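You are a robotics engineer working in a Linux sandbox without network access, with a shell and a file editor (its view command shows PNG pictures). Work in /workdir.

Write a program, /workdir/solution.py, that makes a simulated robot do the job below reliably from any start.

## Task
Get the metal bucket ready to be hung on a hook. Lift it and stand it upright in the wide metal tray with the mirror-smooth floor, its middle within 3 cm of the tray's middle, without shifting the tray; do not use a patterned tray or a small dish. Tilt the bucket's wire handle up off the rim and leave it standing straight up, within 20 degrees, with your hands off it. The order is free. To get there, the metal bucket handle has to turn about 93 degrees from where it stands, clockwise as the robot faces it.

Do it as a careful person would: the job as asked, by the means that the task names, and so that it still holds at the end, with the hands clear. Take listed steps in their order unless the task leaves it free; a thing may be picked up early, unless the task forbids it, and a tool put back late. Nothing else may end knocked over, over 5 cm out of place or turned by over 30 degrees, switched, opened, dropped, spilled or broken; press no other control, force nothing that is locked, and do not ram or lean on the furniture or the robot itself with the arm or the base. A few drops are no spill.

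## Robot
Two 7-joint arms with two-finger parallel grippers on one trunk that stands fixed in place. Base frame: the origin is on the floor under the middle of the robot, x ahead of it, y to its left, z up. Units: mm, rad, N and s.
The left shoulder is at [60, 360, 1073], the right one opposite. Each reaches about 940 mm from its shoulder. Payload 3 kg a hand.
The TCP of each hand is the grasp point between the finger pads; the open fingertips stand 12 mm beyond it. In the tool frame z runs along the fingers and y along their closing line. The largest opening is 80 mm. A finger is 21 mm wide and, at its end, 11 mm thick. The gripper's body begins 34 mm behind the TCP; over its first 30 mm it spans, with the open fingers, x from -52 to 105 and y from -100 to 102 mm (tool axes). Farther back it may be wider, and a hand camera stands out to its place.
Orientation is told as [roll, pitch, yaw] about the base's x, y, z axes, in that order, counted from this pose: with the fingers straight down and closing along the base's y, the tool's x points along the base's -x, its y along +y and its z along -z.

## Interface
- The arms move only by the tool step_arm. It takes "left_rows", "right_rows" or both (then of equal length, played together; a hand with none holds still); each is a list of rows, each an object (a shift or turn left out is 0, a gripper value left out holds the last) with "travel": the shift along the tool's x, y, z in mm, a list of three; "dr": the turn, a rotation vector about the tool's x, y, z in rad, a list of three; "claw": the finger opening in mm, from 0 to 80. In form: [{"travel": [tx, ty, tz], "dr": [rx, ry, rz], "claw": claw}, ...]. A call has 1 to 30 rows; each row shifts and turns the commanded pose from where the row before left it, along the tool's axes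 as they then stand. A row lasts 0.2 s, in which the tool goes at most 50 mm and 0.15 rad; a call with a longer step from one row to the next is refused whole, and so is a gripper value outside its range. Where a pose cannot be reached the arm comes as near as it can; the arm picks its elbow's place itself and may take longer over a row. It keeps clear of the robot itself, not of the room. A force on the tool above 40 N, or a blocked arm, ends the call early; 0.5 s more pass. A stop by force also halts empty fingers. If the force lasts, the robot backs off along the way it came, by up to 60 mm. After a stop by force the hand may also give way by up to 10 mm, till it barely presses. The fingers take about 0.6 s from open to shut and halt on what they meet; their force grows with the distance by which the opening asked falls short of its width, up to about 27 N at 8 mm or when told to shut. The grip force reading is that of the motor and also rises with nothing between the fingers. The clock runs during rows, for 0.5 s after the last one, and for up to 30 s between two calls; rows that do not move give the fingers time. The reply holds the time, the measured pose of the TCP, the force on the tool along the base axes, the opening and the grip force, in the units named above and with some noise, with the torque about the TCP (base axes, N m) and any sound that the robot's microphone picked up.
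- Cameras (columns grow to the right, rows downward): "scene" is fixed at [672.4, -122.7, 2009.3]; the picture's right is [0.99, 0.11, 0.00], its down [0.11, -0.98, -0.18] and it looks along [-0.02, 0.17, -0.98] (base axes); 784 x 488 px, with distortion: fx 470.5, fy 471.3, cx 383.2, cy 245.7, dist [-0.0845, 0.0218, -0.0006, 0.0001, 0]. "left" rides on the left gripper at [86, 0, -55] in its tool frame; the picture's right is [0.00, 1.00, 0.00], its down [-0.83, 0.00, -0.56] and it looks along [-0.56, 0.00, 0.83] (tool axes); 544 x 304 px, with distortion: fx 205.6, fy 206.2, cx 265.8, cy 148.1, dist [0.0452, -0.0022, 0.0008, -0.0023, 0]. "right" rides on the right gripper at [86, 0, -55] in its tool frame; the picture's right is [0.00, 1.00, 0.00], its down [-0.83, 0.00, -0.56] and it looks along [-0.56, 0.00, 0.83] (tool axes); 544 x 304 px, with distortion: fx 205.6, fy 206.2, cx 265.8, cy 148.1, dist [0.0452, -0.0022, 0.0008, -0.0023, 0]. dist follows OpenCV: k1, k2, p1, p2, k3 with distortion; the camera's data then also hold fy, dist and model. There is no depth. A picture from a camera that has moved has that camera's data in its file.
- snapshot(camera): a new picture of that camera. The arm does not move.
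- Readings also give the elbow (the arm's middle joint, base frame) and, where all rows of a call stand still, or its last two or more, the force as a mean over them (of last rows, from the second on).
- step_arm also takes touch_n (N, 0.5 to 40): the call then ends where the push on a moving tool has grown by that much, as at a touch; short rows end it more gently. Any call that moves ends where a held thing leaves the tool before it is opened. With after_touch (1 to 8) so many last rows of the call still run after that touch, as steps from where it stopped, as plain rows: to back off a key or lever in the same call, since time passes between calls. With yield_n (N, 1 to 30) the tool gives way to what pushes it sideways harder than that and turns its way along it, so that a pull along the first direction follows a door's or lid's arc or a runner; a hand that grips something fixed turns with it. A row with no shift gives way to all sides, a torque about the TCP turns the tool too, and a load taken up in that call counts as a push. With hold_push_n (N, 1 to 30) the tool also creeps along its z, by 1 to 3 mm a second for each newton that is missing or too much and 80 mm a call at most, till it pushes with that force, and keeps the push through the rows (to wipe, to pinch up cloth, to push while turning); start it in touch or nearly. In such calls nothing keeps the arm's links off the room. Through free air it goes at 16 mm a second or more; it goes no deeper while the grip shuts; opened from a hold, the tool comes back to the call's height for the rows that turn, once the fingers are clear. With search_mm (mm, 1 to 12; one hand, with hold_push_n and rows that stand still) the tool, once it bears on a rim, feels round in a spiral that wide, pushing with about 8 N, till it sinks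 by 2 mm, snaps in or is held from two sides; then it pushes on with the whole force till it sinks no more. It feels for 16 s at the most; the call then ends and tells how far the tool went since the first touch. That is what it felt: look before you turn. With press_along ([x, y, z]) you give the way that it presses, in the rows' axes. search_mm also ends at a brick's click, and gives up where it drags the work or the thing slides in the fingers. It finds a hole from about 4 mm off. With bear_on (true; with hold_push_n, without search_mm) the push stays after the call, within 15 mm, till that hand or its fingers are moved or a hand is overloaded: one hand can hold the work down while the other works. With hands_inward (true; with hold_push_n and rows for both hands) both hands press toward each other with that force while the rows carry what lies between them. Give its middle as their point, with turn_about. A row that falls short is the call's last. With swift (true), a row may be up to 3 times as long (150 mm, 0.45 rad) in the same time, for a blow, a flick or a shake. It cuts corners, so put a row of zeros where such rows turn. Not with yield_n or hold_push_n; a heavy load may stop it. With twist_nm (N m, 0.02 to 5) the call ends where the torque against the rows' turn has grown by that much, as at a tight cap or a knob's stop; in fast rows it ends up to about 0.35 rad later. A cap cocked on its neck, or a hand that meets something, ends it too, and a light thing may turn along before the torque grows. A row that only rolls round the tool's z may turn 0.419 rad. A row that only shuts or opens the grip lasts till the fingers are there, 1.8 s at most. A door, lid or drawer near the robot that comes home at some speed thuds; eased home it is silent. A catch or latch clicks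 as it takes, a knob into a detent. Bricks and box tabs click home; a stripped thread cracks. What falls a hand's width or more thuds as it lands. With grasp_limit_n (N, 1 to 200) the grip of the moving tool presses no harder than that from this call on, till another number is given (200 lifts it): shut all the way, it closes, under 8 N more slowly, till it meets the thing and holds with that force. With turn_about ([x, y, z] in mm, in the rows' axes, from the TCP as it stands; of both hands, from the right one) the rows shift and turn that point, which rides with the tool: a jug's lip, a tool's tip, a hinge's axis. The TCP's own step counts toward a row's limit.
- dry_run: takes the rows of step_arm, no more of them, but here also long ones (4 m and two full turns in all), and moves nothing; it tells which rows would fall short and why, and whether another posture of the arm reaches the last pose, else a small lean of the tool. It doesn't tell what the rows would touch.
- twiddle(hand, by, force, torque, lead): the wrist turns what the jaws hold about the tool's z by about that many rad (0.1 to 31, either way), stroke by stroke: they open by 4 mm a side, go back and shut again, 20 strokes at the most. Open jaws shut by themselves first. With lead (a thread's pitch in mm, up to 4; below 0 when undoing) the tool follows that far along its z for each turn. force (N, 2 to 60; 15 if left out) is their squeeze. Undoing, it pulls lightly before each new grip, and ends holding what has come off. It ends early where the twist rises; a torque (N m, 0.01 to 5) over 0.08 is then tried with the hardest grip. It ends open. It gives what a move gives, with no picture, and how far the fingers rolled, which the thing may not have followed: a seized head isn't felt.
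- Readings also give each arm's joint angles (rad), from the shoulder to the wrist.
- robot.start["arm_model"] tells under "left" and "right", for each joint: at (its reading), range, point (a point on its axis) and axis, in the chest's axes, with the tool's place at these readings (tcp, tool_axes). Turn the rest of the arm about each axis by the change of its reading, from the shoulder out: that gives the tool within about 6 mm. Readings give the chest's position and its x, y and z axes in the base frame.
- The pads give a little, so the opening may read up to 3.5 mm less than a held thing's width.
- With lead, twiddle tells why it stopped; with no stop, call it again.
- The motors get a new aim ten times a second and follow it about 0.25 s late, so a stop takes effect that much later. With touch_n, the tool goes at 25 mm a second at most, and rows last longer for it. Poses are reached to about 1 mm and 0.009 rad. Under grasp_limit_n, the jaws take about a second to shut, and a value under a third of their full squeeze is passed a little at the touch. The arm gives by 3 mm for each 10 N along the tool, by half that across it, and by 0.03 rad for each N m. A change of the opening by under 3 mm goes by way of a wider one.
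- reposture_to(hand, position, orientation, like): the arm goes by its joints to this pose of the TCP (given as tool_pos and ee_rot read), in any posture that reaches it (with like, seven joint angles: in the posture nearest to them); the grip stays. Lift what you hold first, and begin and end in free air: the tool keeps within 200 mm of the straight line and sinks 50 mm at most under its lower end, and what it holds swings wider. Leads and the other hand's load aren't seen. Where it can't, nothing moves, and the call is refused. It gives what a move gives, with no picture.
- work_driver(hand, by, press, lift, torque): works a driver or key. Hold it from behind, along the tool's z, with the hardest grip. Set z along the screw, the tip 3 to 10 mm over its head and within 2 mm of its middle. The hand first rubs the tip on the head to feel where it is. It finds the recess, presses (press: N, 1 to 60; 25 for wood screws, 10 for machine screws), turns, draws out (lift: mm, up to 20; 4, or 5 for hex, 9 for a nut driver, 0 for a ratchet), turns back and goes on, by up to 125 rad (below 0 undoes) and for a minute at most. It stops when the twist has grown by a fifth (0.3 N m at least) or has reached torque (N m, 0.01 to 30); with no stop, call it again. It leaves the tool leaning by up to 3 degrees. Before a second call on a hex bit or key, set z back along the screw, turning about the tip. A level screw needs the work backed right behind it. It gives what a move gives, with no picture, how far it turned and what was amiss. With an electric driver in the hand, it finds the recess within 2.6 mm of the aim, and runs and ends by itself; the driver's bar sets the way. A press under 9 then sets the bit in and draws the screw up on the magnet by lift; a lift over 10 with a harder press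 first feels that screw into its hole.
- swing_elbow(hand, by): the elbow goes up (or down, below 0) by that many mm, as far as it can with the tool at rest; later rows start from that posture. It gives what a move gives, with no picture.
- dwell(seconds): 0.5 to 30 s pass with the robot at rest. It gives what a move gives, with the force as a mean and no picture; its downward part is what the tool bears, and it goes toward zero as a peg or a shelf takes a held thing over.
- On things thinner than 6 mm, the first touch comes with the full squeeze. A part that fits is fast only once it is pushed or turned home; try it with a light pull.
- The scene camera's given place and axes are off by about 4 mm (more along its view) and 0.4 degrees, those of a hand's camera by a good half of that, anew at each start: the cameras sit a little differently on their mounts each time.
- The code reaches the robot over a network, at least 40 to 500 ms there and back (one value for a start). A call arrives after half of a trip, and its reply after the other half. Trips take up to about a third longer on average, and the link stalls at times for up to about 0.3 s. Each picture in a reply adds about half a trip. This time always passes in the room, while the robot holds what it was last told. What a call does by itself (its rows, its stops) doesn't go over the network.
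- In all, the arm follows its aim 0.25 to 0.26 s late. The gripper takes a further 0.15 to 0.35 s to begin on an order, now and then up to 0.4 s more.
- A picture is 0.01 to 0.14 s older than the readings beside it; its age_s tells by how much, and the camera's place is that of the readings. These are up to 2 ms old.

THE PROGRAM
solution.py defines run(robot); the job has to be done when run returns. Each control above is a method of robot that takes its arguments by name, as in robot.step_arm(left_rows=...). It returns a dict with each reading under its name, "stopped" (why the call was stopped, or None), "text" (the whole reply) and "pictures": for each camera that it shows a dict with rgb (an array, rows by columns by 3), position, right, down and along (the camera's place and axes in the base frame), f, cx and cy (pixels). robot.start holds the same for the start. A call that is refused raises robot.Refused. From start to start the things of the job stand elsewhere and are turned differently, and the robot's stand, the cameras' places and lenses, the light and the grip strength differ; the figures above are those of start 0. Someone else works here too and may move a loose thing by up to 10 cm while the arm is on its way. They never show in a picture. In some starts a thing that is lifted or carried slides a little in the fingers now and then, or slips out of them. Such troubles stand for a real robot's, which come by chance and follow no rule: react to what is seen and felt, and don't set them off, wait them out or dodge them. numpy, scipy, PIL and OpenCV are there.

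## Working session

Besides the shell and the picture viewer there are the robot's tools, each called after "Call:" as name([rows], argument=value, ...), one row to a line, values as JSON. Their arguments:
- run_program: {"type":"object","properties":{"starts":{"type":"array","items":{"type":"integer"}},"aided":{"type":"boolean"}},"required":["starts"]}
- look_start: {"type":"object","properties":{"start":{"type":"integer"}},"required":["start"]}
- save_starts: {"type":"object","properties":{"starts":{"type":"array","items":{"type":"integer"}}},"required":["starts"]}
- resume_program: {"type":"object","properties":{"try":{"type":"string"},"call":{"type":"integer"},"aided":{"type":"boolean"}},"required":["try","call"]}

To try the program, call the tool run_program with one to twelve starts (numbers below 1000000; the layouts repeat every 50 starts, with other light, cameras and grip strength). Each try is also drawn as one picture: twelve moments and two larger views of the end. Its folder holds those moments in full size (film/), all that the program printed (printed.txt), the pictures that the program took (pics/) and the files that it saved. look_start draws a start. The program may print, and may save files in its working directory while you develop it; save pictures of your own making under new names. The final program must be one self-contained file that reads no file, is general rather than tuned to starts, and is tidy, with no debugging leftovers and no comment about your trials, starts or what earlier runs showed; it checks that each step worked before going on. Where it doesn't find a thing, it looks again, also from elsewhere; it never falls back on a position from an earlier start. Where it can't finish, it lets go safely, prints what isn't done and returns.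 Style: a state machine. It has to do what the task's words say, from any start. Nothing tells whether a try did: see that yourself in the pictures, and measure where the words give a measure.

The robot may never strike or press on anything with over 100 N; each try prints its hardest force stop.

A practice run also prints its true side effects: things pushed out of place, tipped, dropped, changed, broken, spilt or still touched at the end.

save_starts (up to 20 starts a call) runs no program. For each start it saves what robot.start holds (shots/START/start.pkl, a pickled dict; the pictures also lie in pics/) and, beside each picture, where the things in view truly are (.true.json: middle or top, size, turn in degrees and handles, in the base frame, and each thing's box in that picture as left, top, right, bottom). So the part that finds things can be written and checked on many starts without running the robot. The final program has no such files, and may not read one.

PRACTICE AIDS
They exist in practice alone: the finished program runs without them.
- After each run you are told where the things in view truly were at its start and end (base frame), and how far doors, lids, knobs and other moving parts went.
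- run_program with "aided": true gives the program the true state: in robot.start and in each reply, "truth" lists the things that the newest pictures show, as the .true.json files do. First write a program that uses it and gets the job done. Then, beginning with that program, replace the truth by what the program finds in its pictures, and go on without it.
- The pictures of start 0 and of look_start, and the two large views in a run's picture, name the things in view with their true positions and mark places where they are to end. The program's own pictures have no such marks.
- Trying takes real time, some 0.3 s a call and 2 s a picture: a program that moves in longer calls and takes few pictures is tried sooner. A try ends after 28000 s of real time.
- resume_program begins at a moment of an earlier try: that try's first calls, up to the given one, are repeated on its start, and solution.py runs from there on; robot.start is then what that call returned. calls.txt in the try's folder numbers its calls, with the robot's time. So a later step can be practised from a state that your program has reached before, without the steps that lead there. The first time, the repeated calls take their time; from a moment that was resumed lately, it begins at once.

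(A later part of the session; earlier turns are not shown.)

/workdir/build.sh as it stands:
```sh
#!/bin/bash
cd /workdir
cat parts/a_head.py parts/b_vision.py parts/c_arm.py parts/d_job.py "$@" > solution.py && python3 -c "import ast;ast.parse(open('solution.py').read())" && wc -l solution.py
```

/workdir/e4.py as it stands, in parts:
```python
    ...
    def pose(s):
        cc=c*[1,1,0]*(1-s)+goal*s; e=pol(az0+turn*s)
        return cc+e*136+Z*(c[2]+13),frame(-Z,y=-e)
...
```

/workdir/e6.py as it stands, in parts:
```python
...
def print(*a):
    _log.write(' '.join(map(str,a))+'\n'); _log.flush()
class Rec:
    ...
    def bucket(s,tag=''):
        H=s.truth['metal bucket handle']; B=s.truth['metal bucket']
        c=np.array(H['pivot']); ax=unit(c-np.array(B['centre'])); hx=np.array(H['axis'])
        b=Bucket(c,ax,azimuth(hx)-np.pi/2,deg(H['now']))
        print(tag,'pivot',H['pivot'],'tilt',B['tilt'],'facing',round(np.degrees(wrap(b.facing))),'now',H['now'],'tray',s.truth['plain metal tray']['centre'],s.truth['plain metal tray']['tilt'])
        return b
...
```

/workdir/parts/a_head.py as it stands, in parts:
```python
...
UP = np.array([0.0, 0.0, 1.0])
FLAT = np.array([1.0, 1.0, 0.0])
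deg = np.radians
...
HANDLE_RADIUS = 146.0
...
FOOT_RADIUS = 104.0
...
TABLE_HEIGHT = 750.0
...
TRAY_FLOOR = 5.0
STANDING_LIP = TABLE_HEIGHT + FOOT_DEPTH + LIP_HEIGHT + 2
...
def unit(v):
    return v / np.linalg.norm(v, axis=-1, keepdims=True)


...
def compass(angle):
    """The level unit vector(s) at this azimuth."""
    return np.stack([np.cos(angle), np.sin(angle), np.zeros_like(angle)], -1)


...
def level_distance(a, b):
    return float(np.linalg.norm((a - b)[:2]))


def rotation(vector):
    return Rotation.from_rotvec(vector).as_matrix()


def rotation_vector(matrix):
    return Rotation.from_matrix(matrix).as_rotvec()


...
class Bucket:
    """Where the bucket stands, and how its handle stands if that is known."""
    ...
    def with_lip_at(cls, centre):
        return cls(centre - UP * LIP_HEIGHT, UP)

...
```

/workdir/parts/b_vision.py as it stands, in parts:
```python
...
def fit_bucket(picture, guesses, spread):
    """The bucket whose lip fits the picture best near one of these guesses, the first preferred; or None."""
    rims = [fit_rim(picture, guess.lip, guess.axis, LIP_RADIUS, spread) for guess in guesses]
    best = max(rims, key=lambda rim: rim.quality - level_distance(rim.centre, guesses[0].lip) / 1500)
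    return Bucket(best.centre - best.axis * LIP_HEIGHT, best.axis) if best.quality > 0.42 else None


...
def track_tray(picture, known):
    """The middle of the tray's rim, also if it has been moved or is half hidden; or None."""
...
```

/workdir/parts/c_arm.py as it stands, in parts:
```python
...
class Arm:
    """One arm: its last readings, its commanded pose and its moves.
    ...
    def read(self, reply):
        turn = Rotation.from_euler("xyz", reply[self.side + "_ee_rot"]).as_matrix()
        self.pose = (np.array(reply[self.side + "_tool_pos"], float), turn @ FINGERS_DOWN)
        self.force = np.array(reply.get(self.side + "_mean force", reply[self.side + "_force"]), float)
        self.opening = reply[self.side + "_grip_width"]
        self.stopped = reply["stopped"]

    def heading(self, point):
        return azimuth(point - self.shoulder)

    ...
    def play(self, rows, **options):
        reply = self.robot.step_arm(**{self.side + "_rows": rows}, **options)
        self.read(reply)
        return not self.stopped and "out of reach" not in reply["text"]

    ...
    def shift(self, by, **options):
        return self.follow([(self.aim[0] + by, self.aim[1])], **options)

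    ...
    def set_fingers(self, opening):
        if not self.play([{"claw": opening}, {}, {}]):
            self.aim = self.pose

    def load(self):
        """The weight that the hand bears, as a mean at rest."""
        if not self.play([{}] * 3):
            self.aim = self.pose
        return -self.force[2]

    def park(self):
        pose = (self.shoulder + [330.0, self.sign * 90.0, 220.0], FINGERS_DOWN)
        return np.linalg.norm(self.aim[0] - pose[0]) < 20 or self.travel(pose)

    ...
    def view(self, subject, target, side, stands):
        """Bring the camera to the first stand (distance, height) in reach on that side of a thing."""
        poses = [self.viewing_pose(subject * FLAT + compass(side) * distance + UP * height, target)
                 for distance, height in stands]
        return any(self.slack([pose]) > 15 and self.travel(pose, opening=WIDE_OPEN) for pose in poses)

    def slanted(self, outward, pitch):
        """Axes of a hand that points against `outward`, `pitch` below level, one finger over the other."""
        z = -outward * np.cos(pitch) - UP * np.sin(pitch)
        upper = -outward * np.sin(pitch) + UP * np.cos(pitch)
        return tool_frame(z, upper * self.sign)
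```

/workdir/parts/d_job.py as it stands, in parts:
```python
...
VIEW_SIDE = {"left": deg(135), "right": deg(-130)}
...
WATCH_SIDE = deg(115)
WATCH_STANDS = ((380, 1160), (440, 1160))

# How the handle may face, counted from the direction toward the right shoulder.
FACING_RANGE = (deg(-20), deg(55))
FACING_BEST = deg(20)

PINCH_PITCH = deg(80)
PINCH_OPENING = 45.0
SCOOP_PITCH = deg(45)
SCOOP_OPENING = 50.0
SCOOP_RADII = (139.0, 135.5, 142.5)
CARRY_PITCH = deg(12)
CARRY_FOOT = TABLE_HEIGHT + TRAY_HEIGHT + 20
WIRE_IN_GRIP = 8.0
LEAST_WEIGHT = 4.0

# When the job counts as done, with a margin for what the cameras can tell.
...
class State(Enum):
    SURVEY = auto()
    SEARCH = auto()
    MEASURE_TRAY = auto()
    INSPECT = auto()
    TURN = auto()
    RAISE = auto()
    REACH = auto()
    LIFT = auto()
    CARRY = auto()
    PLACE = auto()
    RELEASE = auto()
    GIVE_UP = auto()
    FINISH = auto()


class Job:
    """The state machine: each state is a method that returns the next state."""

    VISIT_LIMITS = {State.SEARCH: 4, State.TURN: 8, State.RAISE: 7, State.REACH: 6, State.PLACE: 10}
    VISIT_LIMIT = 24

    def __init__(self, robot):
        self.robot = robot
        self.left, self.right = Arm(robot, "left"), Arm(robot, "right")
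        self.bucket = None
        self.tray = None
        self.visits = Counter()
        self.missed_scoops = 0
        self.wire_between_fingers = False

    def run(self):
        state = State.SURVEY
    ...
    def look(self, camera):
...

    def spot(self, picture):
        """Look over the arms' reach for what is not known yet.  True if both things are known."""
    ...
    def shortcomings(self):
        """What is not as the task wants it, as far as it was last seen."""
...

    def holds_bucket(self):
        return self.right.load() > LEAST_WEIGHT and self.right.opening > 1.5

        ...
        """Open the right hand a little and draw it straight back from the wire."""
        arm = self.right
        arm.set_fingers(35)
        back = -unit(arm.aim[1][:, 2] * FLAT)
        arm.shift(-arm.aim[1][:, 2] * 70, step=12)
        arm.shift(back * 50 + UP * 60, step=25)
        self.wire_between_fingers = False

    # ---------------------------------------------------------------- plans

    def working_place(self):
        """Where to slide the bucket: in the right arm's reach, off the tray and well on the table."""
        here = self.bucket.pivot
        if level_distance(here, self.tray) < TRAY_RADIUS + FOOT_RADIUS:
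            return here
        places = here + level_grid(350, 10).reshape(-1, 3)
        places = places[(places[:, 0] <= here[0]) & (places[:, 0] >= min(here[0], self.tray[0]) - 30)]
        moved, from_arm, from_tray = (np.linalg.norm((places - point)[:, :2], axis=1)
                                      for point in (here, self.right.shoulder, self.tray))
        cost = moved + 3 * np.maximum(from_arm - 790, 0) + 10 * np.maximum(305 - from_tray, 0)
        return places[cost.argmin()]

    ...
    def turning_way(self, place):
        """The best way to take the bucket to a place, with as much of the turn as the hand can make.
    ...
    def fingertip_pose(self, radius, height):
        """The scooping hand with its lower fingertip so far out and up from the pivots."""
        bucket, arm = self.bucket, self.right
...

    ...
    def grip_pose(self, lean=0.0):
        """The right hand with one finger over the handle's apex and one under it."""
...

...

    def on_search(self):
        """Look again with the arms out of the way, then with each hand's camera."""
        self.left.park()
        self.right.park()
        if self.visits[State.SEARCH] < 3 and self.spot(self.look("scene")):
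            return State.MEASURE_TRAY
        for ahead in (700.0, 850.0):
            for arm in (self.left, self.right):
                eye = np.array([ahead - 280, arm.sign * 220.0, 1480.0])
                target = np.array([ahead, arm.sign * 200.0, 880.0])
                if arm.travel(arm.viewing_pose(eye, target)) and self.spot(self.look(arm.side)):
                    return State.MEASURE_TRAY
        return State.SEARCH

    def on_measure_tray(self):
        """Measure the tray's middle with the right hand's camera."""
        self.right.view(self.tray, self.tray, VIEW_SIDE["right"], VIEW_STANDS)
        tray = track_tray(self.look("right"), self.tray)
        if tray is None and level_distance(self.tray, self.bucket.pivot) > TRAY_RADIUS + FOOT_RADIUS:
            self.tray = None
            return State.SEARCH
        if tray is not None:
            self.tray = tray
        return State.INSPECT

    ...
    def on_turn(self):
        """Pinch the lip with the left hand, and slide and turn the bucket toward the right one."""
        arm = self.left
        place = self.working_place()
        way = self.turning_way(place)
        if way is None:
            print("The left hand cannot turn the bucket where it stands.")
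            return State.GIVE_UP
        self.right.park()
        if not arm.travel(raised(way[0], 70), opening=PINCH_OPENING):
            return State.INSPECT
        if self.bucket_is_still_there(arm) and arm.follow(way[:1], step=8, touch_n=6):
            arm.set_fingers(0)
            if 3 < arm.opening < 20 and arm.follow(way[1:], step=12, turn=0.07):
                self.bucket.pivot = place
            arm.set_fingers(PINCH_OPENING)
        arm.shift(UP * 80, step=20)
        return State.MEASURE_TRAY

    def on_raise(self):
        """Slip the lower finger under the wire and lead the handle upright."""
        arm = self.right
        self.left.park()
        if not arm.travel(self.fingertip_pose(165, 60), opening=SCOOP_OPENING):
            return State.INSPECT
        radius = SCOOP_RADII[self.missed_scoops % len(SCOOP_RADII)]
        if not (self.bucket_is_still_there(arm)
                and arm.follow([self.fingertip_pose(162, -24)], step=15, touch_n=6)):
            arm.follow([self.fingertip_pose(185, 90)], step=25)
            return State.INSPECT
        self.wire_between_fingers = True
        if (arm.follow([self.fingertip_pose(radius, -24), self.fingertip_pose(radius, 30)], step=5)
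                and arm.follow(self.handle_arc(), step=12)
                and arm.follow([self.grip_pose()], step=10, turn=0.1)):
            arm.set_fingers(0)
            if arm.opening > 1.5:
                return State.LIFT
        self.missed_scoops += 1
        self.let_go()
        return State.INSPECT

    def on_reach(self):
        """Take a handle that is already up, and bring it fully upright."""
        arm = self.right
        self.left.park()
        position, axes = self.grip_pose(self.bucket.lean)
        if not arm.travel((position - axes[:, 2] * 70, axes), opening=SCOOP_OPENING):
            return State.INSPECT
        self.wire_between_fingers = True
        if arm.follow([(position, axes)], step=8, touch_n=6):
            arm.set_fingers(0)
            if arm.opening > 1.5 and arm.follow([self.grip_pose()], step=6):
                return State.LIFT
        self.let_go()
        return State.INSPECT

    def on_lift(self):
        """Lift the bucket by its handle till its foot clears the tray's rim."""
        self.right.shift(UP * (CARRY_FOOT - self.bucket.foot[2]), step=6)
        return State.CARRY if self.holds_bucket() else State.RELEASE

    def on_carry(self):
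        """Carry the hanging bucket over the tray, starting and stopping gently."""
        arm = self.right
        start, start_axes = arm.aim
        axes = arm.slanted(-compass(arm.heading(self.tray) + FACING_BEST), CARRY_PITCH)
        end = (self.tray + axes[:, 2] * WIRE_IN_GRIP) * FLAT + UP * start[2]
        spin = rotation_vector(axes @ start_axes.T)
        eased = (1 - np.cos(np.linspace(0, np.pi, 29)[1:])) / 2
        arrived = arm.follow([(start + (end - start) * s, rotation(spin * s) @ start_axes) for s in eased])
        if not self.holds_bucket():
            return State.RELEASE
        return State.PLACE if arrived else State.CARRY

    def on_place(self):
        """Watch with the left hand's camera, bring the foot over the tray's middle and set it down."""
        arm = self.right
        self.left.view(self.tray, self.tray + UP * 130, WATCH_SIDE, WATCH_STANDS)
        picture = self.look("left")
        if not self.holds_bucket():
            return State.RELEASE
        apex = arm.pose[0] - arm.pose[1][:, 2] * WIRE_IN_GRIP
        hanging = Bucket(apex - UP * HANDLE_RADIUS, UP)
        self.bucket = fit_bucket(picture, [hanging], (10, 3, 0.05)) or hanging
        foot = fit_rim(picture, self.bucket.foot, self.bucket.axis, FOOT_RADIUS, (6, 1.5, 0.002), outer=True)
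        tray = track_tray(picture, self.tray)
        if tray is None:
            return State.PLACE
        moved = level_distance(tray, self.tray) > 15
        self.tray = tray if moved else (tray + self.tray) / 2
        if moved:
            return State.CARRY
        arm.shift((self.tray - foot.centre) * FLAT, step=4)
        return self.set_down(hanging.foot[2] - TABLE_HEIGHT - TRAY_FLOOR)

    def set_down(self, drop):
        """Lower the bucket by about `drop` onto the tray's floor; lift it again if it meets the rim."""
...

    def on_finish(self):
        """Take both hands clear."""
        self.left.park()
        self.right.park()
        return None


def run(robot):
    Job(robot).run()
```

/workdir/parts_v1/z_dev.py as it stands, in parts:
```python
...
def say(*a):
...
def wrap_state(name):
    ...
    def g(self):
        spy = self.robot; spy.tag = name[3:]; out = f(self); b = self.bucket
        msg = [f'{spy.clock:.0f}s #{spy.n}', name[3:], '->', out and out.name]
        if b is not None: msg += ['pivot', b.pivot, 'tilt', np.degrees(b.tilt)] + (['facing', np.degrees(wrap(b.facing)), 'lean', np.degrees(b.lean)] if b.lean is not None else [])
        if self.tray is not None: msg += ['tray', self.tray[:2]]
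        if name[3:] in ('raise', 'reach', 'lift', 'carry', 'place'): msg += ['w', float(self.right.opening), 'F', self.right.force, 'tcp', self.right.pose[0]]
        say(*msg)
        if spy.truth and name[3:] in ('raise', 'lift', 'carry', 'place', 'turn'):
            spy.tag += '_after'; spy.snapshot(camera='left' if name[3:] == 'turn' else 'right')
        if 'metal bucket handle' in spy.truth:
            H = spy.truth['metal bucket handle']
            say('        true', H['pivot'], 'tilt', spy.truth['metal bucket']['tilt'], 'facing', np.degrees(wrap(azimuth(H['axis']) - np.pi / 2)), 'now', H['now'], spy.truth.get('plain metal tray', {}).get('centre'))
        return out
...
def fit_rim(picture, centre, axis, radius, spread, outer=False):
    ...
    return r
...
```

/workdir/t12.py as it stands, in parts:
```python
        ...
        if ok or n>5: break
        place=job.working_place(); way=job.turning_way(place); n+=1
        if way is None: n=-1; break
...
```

```bash
cd /workdir && python3 - <<'E'
def sub(path, old, new):
    s=open(path).read(); assert s.count(old)==1, (path, old[:50], s.count(old)); open(path,'w').write(s.replace(old,new))
def between(path, a, b, new):
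    s=open(path).read(); i=s.index(a); j=s.index(b,i) if b else len(s); open(path,'w').write(s[:i]+new+s[j:])
J='parts/d_job.py'
sub(J,'np.maximum(from_arm - 790, 0) + 10 * np.maximum(305 - from_tray, 0)','np.maximum(from_arm - WORKING_REACH, 0) + 10 * np.maximum(WORKING_GAP - from_tray, 0)')
sub(J,'''FACING_BEST = deg(20)
''','''FACING_BEST = deg(20)

# Where the handle is raised: how far from the right shoulder at most, and from the tray at least.
WORKING_REACH = 815.0
WORKING_GAP = 305.0
''')
sub(J,'''WATCH_STANDS = ((380, 1160), (440, 1160))
''','''WATCH_STANDS = ((380, 1160), (440, 1160))
SEARCH_STANDS = ((330, 1380), (420, 1350), (500, 1320))
''')
sub(J,'''LEAST_WEIGHT = 4.0
''','''WIRE_OPENINGS = (1.5, 9.0)
LEAST_LOAD = 2.5
''')
sub(J,'''    CARRY = auto()
''','''    CARRY = auto()
    FIND_TRAY = auto()
''')
sub(J,'State.REACH: 6, State.PLACE: 10}','State.REACH: 6,\n                    State.FIND_TRAY: 4}')
sub(J,'''        self.wire_between_fingers = False

    def run(self):''','''        self.lifted_at = None

    def run(self):''')
between(J,'    def holds_bucket(self):','    # ---------------------------------------------------------------- plans','''    def holds_wire(self):
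        return WIRE_OPENINGS[0] < self.right.opening < WIRE_OPENINGS[1]

    def hanging_bucket(self):
        """The bucket as it should hang from the right hand."""
        position, axes = self.right.pose
        return Bucket(position - axes[:, 2] * WIRE_IN_GRIP - UP * HANDLE_RADIUS, UP)

    def carry_to(self, place):
        """Carry the hanging bucket level to a place, starting and stopping gently."""
        arm = self.right
        start, start_axes = arm.aim
        axes = arm.slanted(-compass(arm.heading(place) + FACING_BEST), CARRY_PITCH)
        end = (place + axes[:, 2] * WIRE_IN_GRIP) * FLAT + UP * start[2]
        spin = rotation_vector(axes @ start_axes.T)
        eased = (1 - np.cos(np.linspace(0, np.pi, 29)[1:])) / 2
        return arm.follow([(start + (end - start) * s, rotation(spin * s) @ start_axes) for s in eased])

    def lower_onto(self, floor):
        """Lower the hanging bucket till it touches.  True if that was at about this height."""
        arm = self.right
        if arm.shift(UP * (floor + 12 - self.hanging_bucket().foot[2]), step=4, touch_n=7):
            arm.shift(-UP * 22, step=1.5, touch_n=7)
        return self.hanging_bucket().foot[2] < floor + 17

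    def let_go(self):
        """Ease the right hand's grip, sink till its lower finger bears nothing, and draw it back."""
        arm = self.right
        arm.set_fingers(max(arm.opening, 12))
        for _ in range(30):
            if arm.load() < LEAST_LOAD:
                break
            arm.shift(-UP * 3)
        arm.set_fingers(max(arm.opening, 35))
        back = -unit(arm.aim[1][:, 2] * FLAT)
        if arm.shift(-arm.aim[1][:, 2] * 70, step=12):
            arm.shift(back * 50 + UP * 60, step=25)

''')
between(J,'    def on_search(self):','    def on_measure_tray','''    def on_search(self):
        """Look again with the arms out of the way, then with each hand's camera."""
        self.left.park()
        self.right.park()
        if self.visits[State.SEARCH] < 3 and self.spot(self.look("scene")):
            return State.MEASURE_TRAY
        for ahead in (650.0, 800.0):
            for arm in (self.left, self.right):
                target = np.array([ahead, arm.sign * 200.0, 880.0])
                if (arm.view(target, target, VIEW_SIDE[arm.side], SEARCH_STANDS)
                        and self.spot(self.look(arm.side))):
                    return State.MEASURE_TRAY
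        return State.SEARCH

''')
sub(J,'''        place = self.working_place()
        way = self.turning_way(place)
        if way is None:
''','''        for place in np.linspace(self.working_place(), self.bucket.pivot, 4):
            way = self.turning_way(place)
            if way:
                break
        else:
''')
sub(J,'''        self.wire_between_fingers = True
        if (arm.follow([self.fingertip_pose(radius, -24)''','''        if (arm.follow([self.fingertip_pose(radius, -24)''')
sub(J,'''            if arm.opening > 1.5:
                return State.LIFT''','''            if self.holds_wire():
                return State.LIFT''')
sub(J,'''        self.wire_between_fingers = True
        if arm.follow([(position, axes)]''','''        if arm.follow([(position, axes)]''')
sub(J,'if arm.opening > 1.5 and arm.follow([self.grip_pose()], step=6):','if self.holds_wire() and arm.follow([self.grip_pose()], step=6):')
between(J,'    def on_lift(self):','    def on_finish','''    def on_lift(self):
        """Lift the bucket by its handle till its foot clears the tray's rim."""
        arm = self.right
        if self.lifted_at is None or level_distance(self.bucket.pivot, self.tray) > WORKING_GAP - 30:
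            self.lifted_at = self.bucket.pivot
        arrived = arm.shift(UP * (CARRY_FOOT - self.hanging_bucket().foot[2]), step=6)
        if not self.holds_wire():
            return State.RELEASE
        return State.CARRY if arrived else State.LIFT

    def on_carry(self):
        """Carry the bucket over the tray."""
        arrived = self.carry_to(self.tray)
        if not self.holds_wire():
            return State.RELEASE
        return State.PLACE if arrived else State.CARRY

    def on_place(self):
        """Watch with the left hand's camera, bring the foot over the tray's middle and set it down."""
        arm = self.right
        self.left.view(self.tray, self.tray + UP * 130, WATCH_SIDE, WATCH_STANDS)
        arm.play([{}])
        if not self.holds_wire():
            return State.RELEASE
        picture = self.look("left")
        tray = track_tray(picture, self.tray)
        if tray is None or level_distance(tray, self.tray) > 15:
            return State.FIND_TRAY
        self.tray = (tray + self.tray) / 2
        hanging = self.hanging_bucket()
        self.bucket = fit_bucket(picture, [hanging], (10, 3, 0.05)) or hanging
        foot = fit_rim(picture, self.bucket.foot, self.bucket.axis, FOOT_RADIUS, (6, 1.5, 0.002), outer=True)
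        arm.shift((self.tray - foot.centre) * FLAT, step=4)
        hover = arm.aim
        if self.lower_onto(TABLE_HEIGHT + TRAY_FLOOR) or not self.holds_wire():
            return State.RELEASE
        arm.follow([hover], step=6)
        return State.FIND_TRAY

    def on_find_tray(self):
        """The tray is not where it was: take the bucket out of the way and look for it from above."""
        self.left.park()
        self.carry_to(self.lifted_at)
        if not self.holds_wire():
            return State.RELEASE
        tray = track_tray(self.look("scene"), self.tray)
        if tray is None:
            return State.FIND_TRAY
        self.tray = tray
        return State.CARRY

    def on_release(self):
        """Let go of the handle, and look at how the bucket has come to stand."""
        self.bucket = Bucket.with_lip_at(self.right.pose[0] * FLAT + UP * STANDING_LIP)
        self.let_go()
        return State.MEASURE_TRAY

    def on_give_up(self):
        """Put a bucket that is held back on the table, let go and say what is not done."""
        if self.holds_wire():
            self.left.park()
            self.carry_to(self.lifted_at)
            self.lower_onto(TABLE_HEIGHT)
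            self.let_go()
            self.bucket = None
        print("Not done: " + " and ".join(self.shortcomings() or ["the result could not be checked"]) + ".")
        return State.FINISH

''')
D='parts/z_dev.py'
sub(D,"""            spy.tag += '_after'; spy.snapshot(camera='left' if name[3:] == 'turn' else 'right')
""","""            spy.tag += '_after'; spy.snapshot(camera={'turn': 'left', 'lift': 'scene'}.get(name[3:], 'right'))
""")
sub(D,"def run(robot):","""_follow = Arm.follow
def follow(self, way, *a, **k):
    ok = _follow(self, way, *a, **k)
    if self.side == 'left' and k.get('turn') == 0.07:
        spy = self.robot; msg = ['   drag', ok, 'w', float(self.opening), 'F', self.force, 'from', way[0][0], 'to', way[-1][0]]
        if spy.truth:
            spy.snapshot(camera='left'); msg += ['TILT', spy.truth['metal bucket']['tilt']]
        say(*msg)
    return ok
Arm.follow = follow
def run(robot):""")
E
./build.sh parts/z_dev.py; sed -i 's/job.working_place(); way=job.turning_way(place); n+=1/job.working_place(); way=job.turning_way(place); n+=1/' t12.py; python3 t12.py
```

```text
979 solution.py
2 [811.   4. 990.] 55 [ 789. -290.  780.] [781.  14. 990.] 20
2 [845. 236. 990.] 62 [ 810. -277.  780.] [775.  36. 990.] 20
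-1 [804. 129. 990.] -50 [ 810. -272.  780.] [804. 129. 990.] 97
2 [840. 287. 990.] 109 [ 810. -182.  780.] [760. 127. 990.] 20
Counter({1: 121, 0: 14, 2: 3, -1: 1}) 14.745477199554443
```

Call:
run_program(starts=[28,27,17,29,30,31,32,33,34,35,36,37], aided=true)

```text
start 28: the program ran to its end; ended at 114 s after 73 calls; force stops 0; side effects: none; picture: runs/016_start28/film.png
truly, at the start (base frame, mm): metal bucket middle [748.0, 330.0, 883.0], turned -86.0 degrees; plain metal tray middle [670.0, -250.0, 765.0], turned -90.0 degrees; metal bucket handle middle [652.0, 323.0, 985.0], turned to 93.0 degrees (shut 93.0, open -93.0)
truly, at the end (base frame, mm): metal bucket middle [669.0, -255.0, 885.0], turned -58.0 degrees; plain metal tray middle [670.0, -250.0, 765.0], turned -90.0 degrees; metal bucket handle middle [668.0, -255.0, 1088.0], turned to 1.0 degrees (shut 93.0, open -93.0)
truly, parts that move: metal bucket handle turns from 93 (shut) to -93 (open) degrees: 93 at the start, -1.5 to 93 on the way, 1 at the end

start 27: the program ran to its end; ended at 119 s after 73 calls; force stops 0; side effects: none; picture: runs/016_start27/film.png
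truly, at the start (base frame, mm): metal bucket middle [741.0, 74.0, 880.0], turned 102.0 degrees; plain metal tray middle [770.0, -250.0, 765.0], turned -90.0 degrees; metal bucket handle middle [832.0, 94.0, 985.0], turned to 93.0 degrees (shut 93.0, open -93.0)
truly, at the end (base frame, mm): metal bucket middle [767.0, -247.0, 885.0], turned -55.0 degrees; plain metal tray middle [770.0, -250.0, 765.0], turned -90.0 degrees; metal bucket handle middle [768.0, -246.0, 1088.0], turned to -1.4 degrees (shut 93.0, open -93.0)
truly, parts that move: metal bucket handle turns from 93 (shut) to -93 (open) degrees: 93 at the start, -1.4 to 93 on the way, -1.4 at the end

start 17: the program ran to its end; ended at 96 s after 55 calls; force stops 0; side effects: none; picture: runs/016_start17/film.png
truly, at the start (base frame, mm): metal bucket middle [763.0, 163.0, 883.0], turned -34.0 degrees; plain metal tray middle [720.0, -300.0, 765.0], turned -90.0 degrees; metal bucket handle middle [708.0, 87.0, 986.0], turned to 93.0 degrees (shut 93.0, open -93.0)
truly, at the end (base frame, mm): metal bucket middle [715.0, -289.0, 885.0], turned -62.0 degrees; plain metal tray middle [719.0, -299.0, 765.0], turned -90.0 degrees; metal bucket handle middle [722.0, -286.0, 1087.0], turned to -4.5 degrees (shut 93.0, open -93.0)
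truly, parts that move: metal bucket handle turns from 93 (shut) to -93 (open) degrees: 93 at the start, -4.5 to 93 on the way, -4.5 at the end

start 29: the program ran to its end; ended at 131 s after 73 calls; force stops 0; side effects: none; picture: runs/016_start29/film.png
truly, at the start (base frame, mm): metal bucket middle [706.0, 57.0, 880.0], turned 143.0 degrees; plain metal tray middle [720.0, -300.0, 765.0], turned -90.0 degrees; metal bucket handle middle [762.0, 131.0, 985.0], turned to 93.0 degrees (shut 93.0, open -93.0)
truly, at the end (base frame, mm): metal bucket middle [719.0, -303.0, 885.0], turned -62.0 degrees; plain metal tray middle [720.0, -300.0, 765.0], turned -90.0 degrees; metal bucket handle middle [719.0, -303.0, 1088.0], turned to 0.2 degrees (shut 93.0, open -93.0)
truly, parts that move: metal bucket handle turns from 93 (shut) to -93 (open) degrees: 93 at the start, -1.2 to 93 on the way, 0.2 at the end

start 30: the program ran to its end; ended at 426 s after 245 calls; force stops 0; side effects: none; picture: runs/016_start30/film.png
truly, at the start (base frame, mm): metal bucket middle [831.0, 267.0, 884.0], turned -86.0 degrees; plain metal tray middle [653.0, -239.0, 765.0], turned 178.0 degrees; metal bucket handle middle [738.0, 260.0, 988.0], turned to 93.0 degrees (shut 93.0, open -93.0)
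truly, at the end (base frame, mm): metal bucket middle [647.0, -231.0, 885.0], turned -54.0 degrees; plain metal tray middle [653.0, -239.0, 765.0], turned 178.0 degrees; metal bucket handle middle [651.0, -227.0, 1088.0], turned to -3.7 degrees (shut 93.0, open -93.0)
truly, parts that move: metal bucket handle turns from 93 (shut) to -93 (open) degrees: 93 at the start, -93 to 93 on the way, -3.7 at the end

start 31: the program ran to its end; ended at 155 s after 98 calls; force stops 0; side effects: none; picture: runs/016_start31/film.png
truly, at the start (base frame, mm): metal bucket middle [830.0, 120.0, 883.0], turned 149.0 degrees; plain metal tray middle [770.0, -250.0, 765.0], turned -90.0 degrees; metal bucket handle middle [875.0, 200.0, 989.0], turned to 93.0 degrees (shut 93.0, open -93.0)
truly, at the end (base frame, mm): metal bucket middle [763.0, -241.0, 885.0], turned -58.0 degrees; plain metal tray middle [770.0, -250.0, 765.0], turned -90.0 degrees; metal bucket handle middle [763.0, -241.0, 1088.0], turned to 0.0 degrees (shut 93.0, open -93.0)
truly, parts that move: metal bucket handle turns from 93 (shut) to -93 (open) degrees: 93 at the start, -0.7 to 93 on the way, 0 at the end

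start 32: the program ran to its end; ended at 123 s after 77 calls; force stops 0; side effects: none; picture: runs/016_start32/film.png
truly, at the start (base frame, mm): metal bucket middle [679.0, 270.0, 880.0], turned -121.0 degrees; plain metal tray middle [720.0, -250.0, 765.0], turned -90.0 degrees; metal bucket handle middle [600.0, 318.0, 985.0], turned to 93.0 degrees (shut 93.0, open -93.0)
truly, at the end (base frame, mm): metal bucket middle [714.0, -239.0, 885.0], turned -59.0 degrees; plain metal tray middle [719.0, -249.0, 765.0], turned -90.0 degrees; metal bucket handle middle [715.0, -239.0, 1088.0], turned to -0.6 degrees (shut 93.0, open -93.0)
truly, parts that move: metal bucket handle turns from 93 (shut) to -93 (open) degrees: 93 at the start, -3 to 93 on the way, -0.6 at the end

start 33: the program ran to its end; ended at 121 s after 76 calls; force stops 0; side effects: none; picture: runs/016_start33/film.png
truly, at the start (base frame, mm): metal bucket middle [710.0, 303.0, 880.0], turned -1.0 degrees; plain metal tray middle [720.0, -250.0, 765.0], turned -90.0 degrees; metal bucket handle middle [708.0, 210.0, 985.0], turned to 93.0 degrees (shut 93.0, open -93.0)
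truly, at the end (base frame, mm): metal bucket middle [712.0, -241.0, 885.0], turned -56.0 degrees; plain metal tray middle [719.0, -249.0, 765.0], turned -90.0 degrees; metal bucket handle middle [713.0, -241.0, 1088.0], turned to -0.8 degrees (shut 93.0, open -93.0)
truly, parts that move: metal bucket handle turns from 93 (shut) to -93 (open) degrees: 93 at the start, -0.8 to 93 on the way, -0.8 at the end

start 34: the program ran to its end; ended at 133 s after 73 calls; force stops 0; side effects: none; picture: runs/016_start34/film.png
truly, at the start (base frame, mm): metal bucket middle [762.0, 323.0, 884.0], turned 70.0 degrees; plain metal tray middle [670.0, -250.0, 765.0], turned -90.0 degrees; metal bucket handle middle [847.0, 292.0, 990.0], turned to 93.0 degrees (shut 93.0, open -93.0)
truly, at the end (base frame, mm): metal bucket middle [666.0, -252.0, 885.0], turned -56.0 degrees; plain metal tray middle [670.0, -250.0, 765.0], turned -90.0 degrees; metal bucket handle middle [665.0, -253.0, 1088.0], turned to 0.8 degrees (shut 93.0, open -93.0)
truly, parts that move: metal bucket handle turns from 93 (shut) to -93 (open) degrees: 93 at the start, -1.3 to 93 on the way, 0.8 at the end

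start 35: the program ran to its end; ended at 164 s after 89 calls; force stops 0; side effects: none; picture: runs/016_start35/film.png
truly, at the start (base frame, mm): metal bucket middle [682.0, 279.0, 880.0], turned 93.0 degrees; plain metal tray middle [799.0, -279.0, 765.0], turned 178.0 degrees; metal bucket handle middle [775.0, 283.0, 985.0], turned to 93.0 degrees (shut 93.0, open -93.0)
truly, at the end (base frame, mm): metal bucket middle [798.0, -279.0, 885.0], turned -65.0 degrees; plain metal tray middle [799.0, -279.0, 765.0], turned 178.0 degrees; metal bucket handle middle [798.0, -279.0, 1088.0], turned to 0.2 degrees (shut 93.0, open -93.0)
truly, parts that move: metal bucket handle turns from 93 (shut) to -93 (open) degrees: 93 at the start, -3.1 to 93 on the way, 0.2 at the end; green case lid turns from 0 (shut) to 115 (open) degrees: -0 at the start, -0 to -0 on the way, -0 at the end

start 36: the program ran to its end; ended at 125 s after 74 calls; force stops 0; side effects: none; picture: runs/016_start36/film.png
truly, at the start (base frame, mm): metal bucket middle [702.0, 313.0, 880.0], turned -16.0 degrees; plain metal tray middle [738.0, -246.0, 765.0], turned 173.0 degrees; metal bucket handle middle [676.0, 224.0, 985.0], turned to 93.0 degrees (shut 93.0, open -93.0)
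truly, at the end (base frame, mm): metal bucket middle [732.0, -236.0, 885.0], turned -52.0 degrees; plain metal tray middle [738.0, -245.0, 765.0], turned 173.0 degrees; metal bucket handle middle [734.0, -235.0, 1088.0], turned to -1.2 degrees (shut 93.0, open -93.0)
truly, parts that move: metal bucket handle turns from 93 (shut) to -93 (open) degrees: 93 at the start, -1.2 to 93 on the way, -1.2 at the end

start 37: the program ran to its end; ended at 125 s after 72 calls; force stops 0; side effects: none; picture: runs/016_start37/film.png
truly, at the start (base frame, mm): metal bucket middle [799.0, 252.0, 883.0], turned 11.0 degrees; plain metal tray middle [739.0, -288.0, 765.0], turned -5.0 degrees; metal bucket handle middle [814.0, 161.0, 989.0], turned to 93.0 degrees (shut 93.0, open -93.0)
truly, at the end (base frame, mm): metal bucket middle [737.0, -288.0, 885.0], turned -62.0 degrees; plain metal tray middle [739.0, -288.0, 765.0], turned -5.0 degrees; metal bucket handle middle [737.0, -288.0, 1088.0], turned to 0.2 degrees (shut 93.0, open -93.0)
truly, parts that move: metal bucket handle turns from 93 (shut) to -93 (open) degrees: 93 at the start, -2.1 to 93 on the way, 0.2 at the end
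```

```bash
cd /workdir && python3 summ.py 016 | cut -c1-900; grep -h "drag" runs/016*/log.txt; grep -v "fit r" runs/016_start30/log.txt | cut -c1-210 | head -70
```

```text
016_start17 surve inspe raise(5.2,-2.3) lift(5.2,-9.8) carry(5.1,-10.1) <touch> place(5.1,-7.3) relea inspe finis
016_start27 surve inspe turn inspe raise(5.0,-2.6) lift(4.9,-10.2) carry(4.9,-10.6) <touch> place(4.9,-8.4) relea inspe finis
016_start28 surve inspe turn inspe raise(4.9,-2.5) lift(4.9,-10.3) carry(4.9,-10.2) <touch> place(4.9,-6.8) relea inspe finis
016_start29 surve inspe turn inspe raise(5.2,-1.3) lift(5.2,-10.4) carry(5.2,-9.7) <touch> place(5.2,-8.7) relea inspe finis
016_start30 surve inspe turn inspe <touch> raise(49.8,-0.7) inspe raise(35.0,-0.5) inspe raise(5.0,-4.4) lift(4.9,-9.7) <stop@82 stopped in row 12 (right hand): the held thing left the tool; > carry(0.0,1.) relea inspe turn inspe <out of reach@126> <out of reach@130> raise(50.2,-1.) <dry right hand would fall short: row 1, 2, 3, 4 (row 1: joint 6, 7 at > <reposture right [ 586.   -84.4 1230. ]> inspe raise(34.9,-0.4) inspe raise(34.8,0.7) inspe turn inspe raise(4.7,-4.) lift(4.7,-10.6) carry(4.7,-10.) <touch> place(4.7,-8.3) relea inspe finis
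016_start31 surve inspe turn inspe turn inspe raise(5.1,-2.1) lift(4.6,-9.6) carry(4.6,-9.6) <touch> place(4.6,-9.) relea inspe finis
016_start32 surve inspe turn inspe raise(5.0,-3.1) lift(5.0,-10.1) carry(4.9,-9.8) <touch> place(4.9,-6.9) relea inspe finis
016_start33 surve inspe turn inspe raise(5.0,-0.2) lift(5.0,-8.8) carry(4.7,-10.2) <touch> place(4.7,-8.) relea inspe finis
016_start34 surve inspe turn inspe raise(5.4,-3.3) lift(5.4,-10.9) carry(5.4,-10.5) <touch> place(5.4,-5.4) relea inspe finis
016_start35 surve inspe turn inspe <touch> raise(50.1,0.) inspe raise(5.0,-4.5) lift(5.0,-10.6) carry(5.0,-10.2) <touch> place(5.0,-8.4) relea inspe finis
016_start36 surve inspe turn inspe raise(4.9,-2.8) lift(4.9,-10.6) carry(4.4,-9.8) <touch> place(4.3,-8.2) relea inspe finis
016_start37 surve inspe turn inspe raise(5.3,-3.2) lift(5.3,-9.9) carry(5.3,-10.3) <touch> place(5.3,-8.) relea inspe finis
   drag True w 8.5 F [0.3 0.2 0.1] from [ 653.5  -31.2 1003.8] to [ 738.2  209.9 1003.8] TILT 0
   drag True w 8.4 F [ 0.2  0.6 -2.4] from [ 661.3  223.4 1004.4] to [ 659.6   65.8 1004.4] TILT 0
   drag True w 8.4 F [-1.3  1.2  1.9] from [ 750.   183.8 1002.4] to [ 635.3  -63.  1002.4] TILT 0
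   drag True w 6.0 F [ 0.5 -0.4 -4.8] from [ 709.4  197.3 1010.3] to [ 648.3   17.8 1010.3] TILT 0
   drag True w 9.0 F [-0.3  1.   3.7] from [ 606.9  -71.  1006. ] to [ 780.1  182.7 1006. ] TILT 1
   drag True w 8.5 F [ 1.2  0.8 -0.3] from [ 762.9  195.1 1009.2] to [ 661.4  -58.2 1009.2] TILT 1
   drag True w 8.3 F [-0.2 -1.  -3.1] from [ 768.9  242.8 1005.8] to [ 654.7  -21.5 1005.8] TILT 0
   drag True w 8.6 F [ 0.7 -0.4 -5. ] from [ 654.4  185.  1004.2] to [ 607.    99.5 1004.2] TILT 0
   drag True w 8.4 F [ 0.   1.6 -4.7] from [ 544.1  264.2 1003.4] to [ 631.6   66.3 1003.4] TILT 0
   drag True w 9.9 F [-0.3  1.1 -4.8] from [ 679.1  170.  1002.6] to [ 589.3   70.7 1002.6] TILT 0
   drag True w 8.5 F [-0.3 -0.1 -1.5] from [ 665.3  221.9 1007.8] to [ 555.6  303.3 1007.8] TILT 0
   drag True w 8.4 F [0.3 1.1 0. ] from [ 626.2  150.9 1006.4] to [ 555.4  305.1 1006.4] TILT 0
   drag True w 8.4 F [-1.3  0.6 -3.2] from [ 672.1  175.6 1006.3] to [ 630.5   48.8 1006.3] TILT 0
   drag True w 8.7 F [ 0.2  1.9 -3.5] from [ 723.6  134.3 1005.3] to [ 584.5   81.7 1005.3] TILT 1
0s #1 survey -> MEASURE_TRAY pivot [822. 264. 992.] tilt 0.0 tray [ 651. -240.]
        true [830.0, 267.0, 994.0] tilt 0 facing -176.0 now 93.0 [653.0, -239.0, 765.0]
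4s #4 measure_tray -> INSPECT pivot [822. 264. 992.] tilt 0.0 tray [ 652.7 -242.3]
        true [830.0, 267.0, 994.0] tilt 0 facing -176.0 now 93.0 [653.0, -239.0, 765.0]
11s #10 inspect -> TURN pivot [827.9 264.9 996.6] tilt 0.1 facing -173.6 lean 93.0 tray [ 652.7 -242.3]
        true [830.0, 267.0, 994.0] tilt 0 facing -176.0 now 93.0 [653.0, -239.0, 765.0]
   drag True w 6.0 F [ 0.5 -0.4 -4.8] from [ 709.4  197.3 1010.3] to [ 648.3   17.8 1010.3] TILT 0
36s #22 turn -> MEASURE_TRAY pivot [697.9 144.9 996.6] tilt 0.1 facing -173.6 lean 93.0 tray [ 652.7 -242.3]
        true [712.0, 140.0, 990.0] tilt 0 facing -132.2 now 93.0 [653.0, -239.0, 765.0]
38s #26 measure_tray -> INSPECT pivot [697.9 144.9 996.6] tilt 0.1 facing -173.6 lean 93.0 tray [ 652.6 -242.8]
        true [712.0, 140.0, 990.0] tilt 0 facing -132.2 now 93.0 [653.0, -239.0, 765.0]
45s #32 inspect -> RAISE pivot [709.5 138.4 994.1] tilt 0.8 facing -133.5 lean 93.0 tray [ 652.6 -242.8]
        true [712.0, 140.0, 990.0] tilt 0 facing -132.2 now 93.0 [653.0, -239.0, 765.0]
   stop@38 stopped in row 6 (right hand): the force on the tool changed by as much as was asked; the commanded 
59s #39 raise -> INSPECT pivot [711.8 135.8 994.6] tilt 0.8 facing -133.5 lean 93.0 tray [ 652.6 -242.8] w 49.8 F [ 0.   0.4 -0.7] tcp [ 591.4    7.5 1113.1]
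        true [712.0, 140.0, 990.0] tilt 0 facing -132.2 now 93.0 [653.0, -239.0, 765.0]
66s #46 inspect -> RAISE pivot [709.  138.3 994.1] tilt 0.7 facing -134.5 lean 93.0 tray [ 652.6 -242.8]
        true [712.0, 140.0, 990.0] tilt 0 facing -132.2 now 93.0 [653.0, -239.0, 765.0]
98s #61 raise -> INSPECT pivot [711.7 135.5 994.6] tilt 0.7 facing -134.5 lean 93.0 tray [ 652.6 -242.8] w 35.0 F [ 0.3  0.1 -0.5] tcp [ 632.7   57.3 1218.3]
        true [712.0, 140.0, 990.0] tilt 0 facing -132.2 now 93.0 [653.0, -239.0, 765.0]
105s #68 inspect -> RAISE pivot [708.7 138.3 994.4] tilt 0.8 facing -134.9 lean 93.0 tray [ 652.6 -242.8]
        true [712.0, 140.0, 990.0] tilt 0 facing -132.2 now 93.0 [653.0, -239.0, 765.0]
130s #78 raise -> LIFT pivot [711.5 135.5 994.8] tilt 0.8 facing -134.9 lean 93.0 tray [ 652.6 -242.8] w 5.0 F [-0.2 -0.  -4.4] tcp [ 717.   141.8 1140.4]
        true [718.0, 143.0, 995.0] tilt 1 facing -131.8 now 0.3 [653.0, -239.0, 765.0]
132s #80 lift -> CARRY pivot [711.5 135.5 994.8] tilt 0.8 facing -134.9 lean 93.0 tray [ 652.6 -242.8] w 4.9 F [ 0.  -0.6 -9.7] tcp [ 716.8  141.7 1187. ]
        true [725.0, 149.0, 1040.0] tilt 1 facing -131.8 now -0.0 [653.0, -239.0, 765.0]
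   stop@82 stopped in row 12 (right hand): the held thing left the tool; the commanded pose is now the measured
136s #82 carry -> RELEASE pivot [711.5 135.5 994.8] tilt 0.8 facing -134.9 lean 93.0 tray [ 652.6 -242.8] w 0.0 F [-0.3 -0.4  1. ] tcp [ 696.9   20.7 1193.4]
        true [715.0, 11.0, 992.0] tilt 1 facing -141.1 now -93.0 [653.0, -239.0, 765.0]
144s #88 release -> MEASURE_TRAY pivot [696.9  20.7 992. ] tilt 0.0 tray [ 652.6 -242.8]
        true [716.0, 13.0, 992.0] tilt 1 facing -141.1 now -93.0 [653.0, -239.0, 765.0]
150s #91 measure_tray -> INSPECT pivot [696.9  20.7 992. ] tilt 0.0 tray [ 652.7 -242.8]
        true [716.0, 13.0, 992.0] tilt 1 facing -141.1 now -93.0 [653.0, -239.0, 765.0]
157s #97 inspect -> TURN pivot [715.1  12.5 994. ] tilt 0.8 facing 43.1 lean 93.0 tray [ 652.7 -242.8]
        true [716.0, 13.0, 992.0] tilt 1 facing -141.1 now -93.0 [653.0, -239.0, 765.0]
   drag True w 9.0 F [-0.3  1.   3.7] from [ 606.9  -71.  1006. ] to [ 780.1  182.7 1006. ] TILT 1
187s #109 turn -> MEASURE_TRAY pivot [715.1  62.5 994. ] tilt 0.8 facing 43.1 lean 93.0 tray [ 652.7 -242.8]
        true [710.0, 67.0, 992.0] tilt 1 facing 45.0 now -93.0 [653.0, -239.0, 765.0]
189s #113 measure_tray -> INSPECT pivot [715.1  62.5 994. ] tilt 0.8 facing 43.1 lean 93.0 tray [ 652.2 -243.1]
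        true [710.0, 67.0, 992.0] tilt 1 facing 45.0 now -93.0 [653.0, -239.0, 765.0]
199s #119 inspect -> RAISE pivot [708.7  66.  994.8] tilt 0.7 facing -138.4 lean 93.0 tray [ 652.2 -243.1]
        true [710.0, 67.0, 992.0] tilt 1 facing 45.0 now -93.0 [653.0, -239.0, 765.0]
   out of reach@126
   out of reach@130
221s #130 raise -> INSPECT pivot [710.2  63.6 995.9] tilt 0.7 facing -138.4 lean 93.0 tray [ 652.2 -243.1] w 50.2 F [ 0.6  0.  -1. ] tcp [ 580.5  -46.4 1052.5]
        true [711.0, 67.0, 992.0] tilt 1 facing 45.0 now -93.0 [653.0, -239.0, 765.0]
   dry right hand would fall short: row 1, 2, 3, 4 (row 1: joint 6, 7 at its end (1 is at the shoulder); short by 36.0 mm and 0.332 rad; another posture of the arm reaches the last pose)
   reposture right [ 586.   -84.4 1230. ]
232s #138 inspect -> RAISE pivot [707.5  65.7 995.7] tilt 0.7 facing -140.4 lean 93.0 tray [ 652.2 -243.1]
        true [711.0, 67.0, 992.0] tilt 1 facing 45.0 now -93.0 [653.0, -239.0, 765.0]
264s #153 raise -> INSPECT pivot [709.5  63.3 996.6] tilt 0.7 facing -140.4 lean 93.0 tray [ 652.2 -243.1] w 34.9 F [ 0.6  0.4 -0.4] tcp [ 621.8   -7.4 1219.3]
        true [711.0, 67.0, 992.0] tilt 1 facing 45.0 now -93.0 [653.0, -239.0, 765.0]
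272s #160 inspect -> RAISE pivot [707.9  65.5 995.5] tilt 0.7 facing -138.8 lean 93.0 tray [ 652.2 -243.1]
        true [711.0, 67.0, 992.0] tilt 1 facing 45.0 now -93.0 [653.0, -239.0, 765.0]
305s #175 raise -> INSPECT pivot [709.8  62.8 996.6] tilt 0.7 facing -138.8 lean 93.0 tray [ 652.2 -243.1] w 34.8 F [0.3 0.4 0.7] tcp [ 626.9   -9.3 1220.7]
        true [719.0, 68.0, 992.0] tilt 1 facing 47.8 now 93.0 [653.0, -239.0, 765.0]
313s #182 inspect -> TURN pivot [716.4  66.8 995.7] tilt 0.6 facing 56.8 lean 93.0 tray [ 652.2 -243.1]
        true [719.0, 68.0, 992.0] tilt 1 facing 47.8 now 93.0 [653.0, -239.0, 765.0]
   drag True w 8.5 F [ 1.2  0.8 -0.3] from [ 762.9  195.1 1009.2] to [ 661.4  -58.2 1009.2] TILT 1
346s #194 turn -> MEASURE_TRAY pivot [716.4  66.8 995.7] tilt 0.6 facing 56.8 lean 93.0 tray [ 652.2 -243.1]
        true [712.0, 67.0, 992.0] tilt 1 facing -134.6 now 93.0 [653.0, -239.0, 765.0]
349s #198 measure_tray -> INSPECT pivot [716.4  66.8 995.7] tilt 0.6 facing 56.8 lean 93.0 tray [ 652.3 -242.7]
        true [712.0, 67.0, 992.0] tilt 1 facing -134.6 now 93.0 [653.0, -239.0, 765.0]
356s #204 inspect -> RAISE pivot [711.9  66.  993.5] tilt 0.7 facing -138.7 lean 93.0 tray [ 652.3 -242.7]
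        true [712.0, 67.0, 992.0] tilt 1 facing -134.6 now 93.0 [653.0, -239.0, 765.0]
380s #214 raise -> LIFT pivot [712.7  64.  994.9] tilt 0.7 facing -138.7 lean 93.0 tray [ 652.3 -242.7] w 4.7 F [ 0.1 -0.1 -4. ] tcp [ 718.9   69.6 1144.2]
        true [728.0, 72.0, 998.0] tilt 3 facing -133.0 now -0.1 [653.0, -239.0, 765.0]
382s #216 lift -> CARRY pivot [712.7  64.  994.9] tilt 0.7 facing -138.7 lean 93.0 tray [ 652.3 -242.7] w 4.7 F [  0.2   0.3 -10.6] tcp [ 720.    69.7 1185.2]
        true [728.0, 73.0, 1039.0] tilt 3 facing -133.0 now 0.3 [653.0, -239.0, 765.0]
388s #218 carry -> PLACE pivot [712.7  64.  994.9] tilt 0.7 facing -138.7 lean 93.0 tray [ 652.3 -242.7] w 4.7 F [ -0.6  -0.2 -10. ] tcp [ 661.2 -238.5 1184.2]
```

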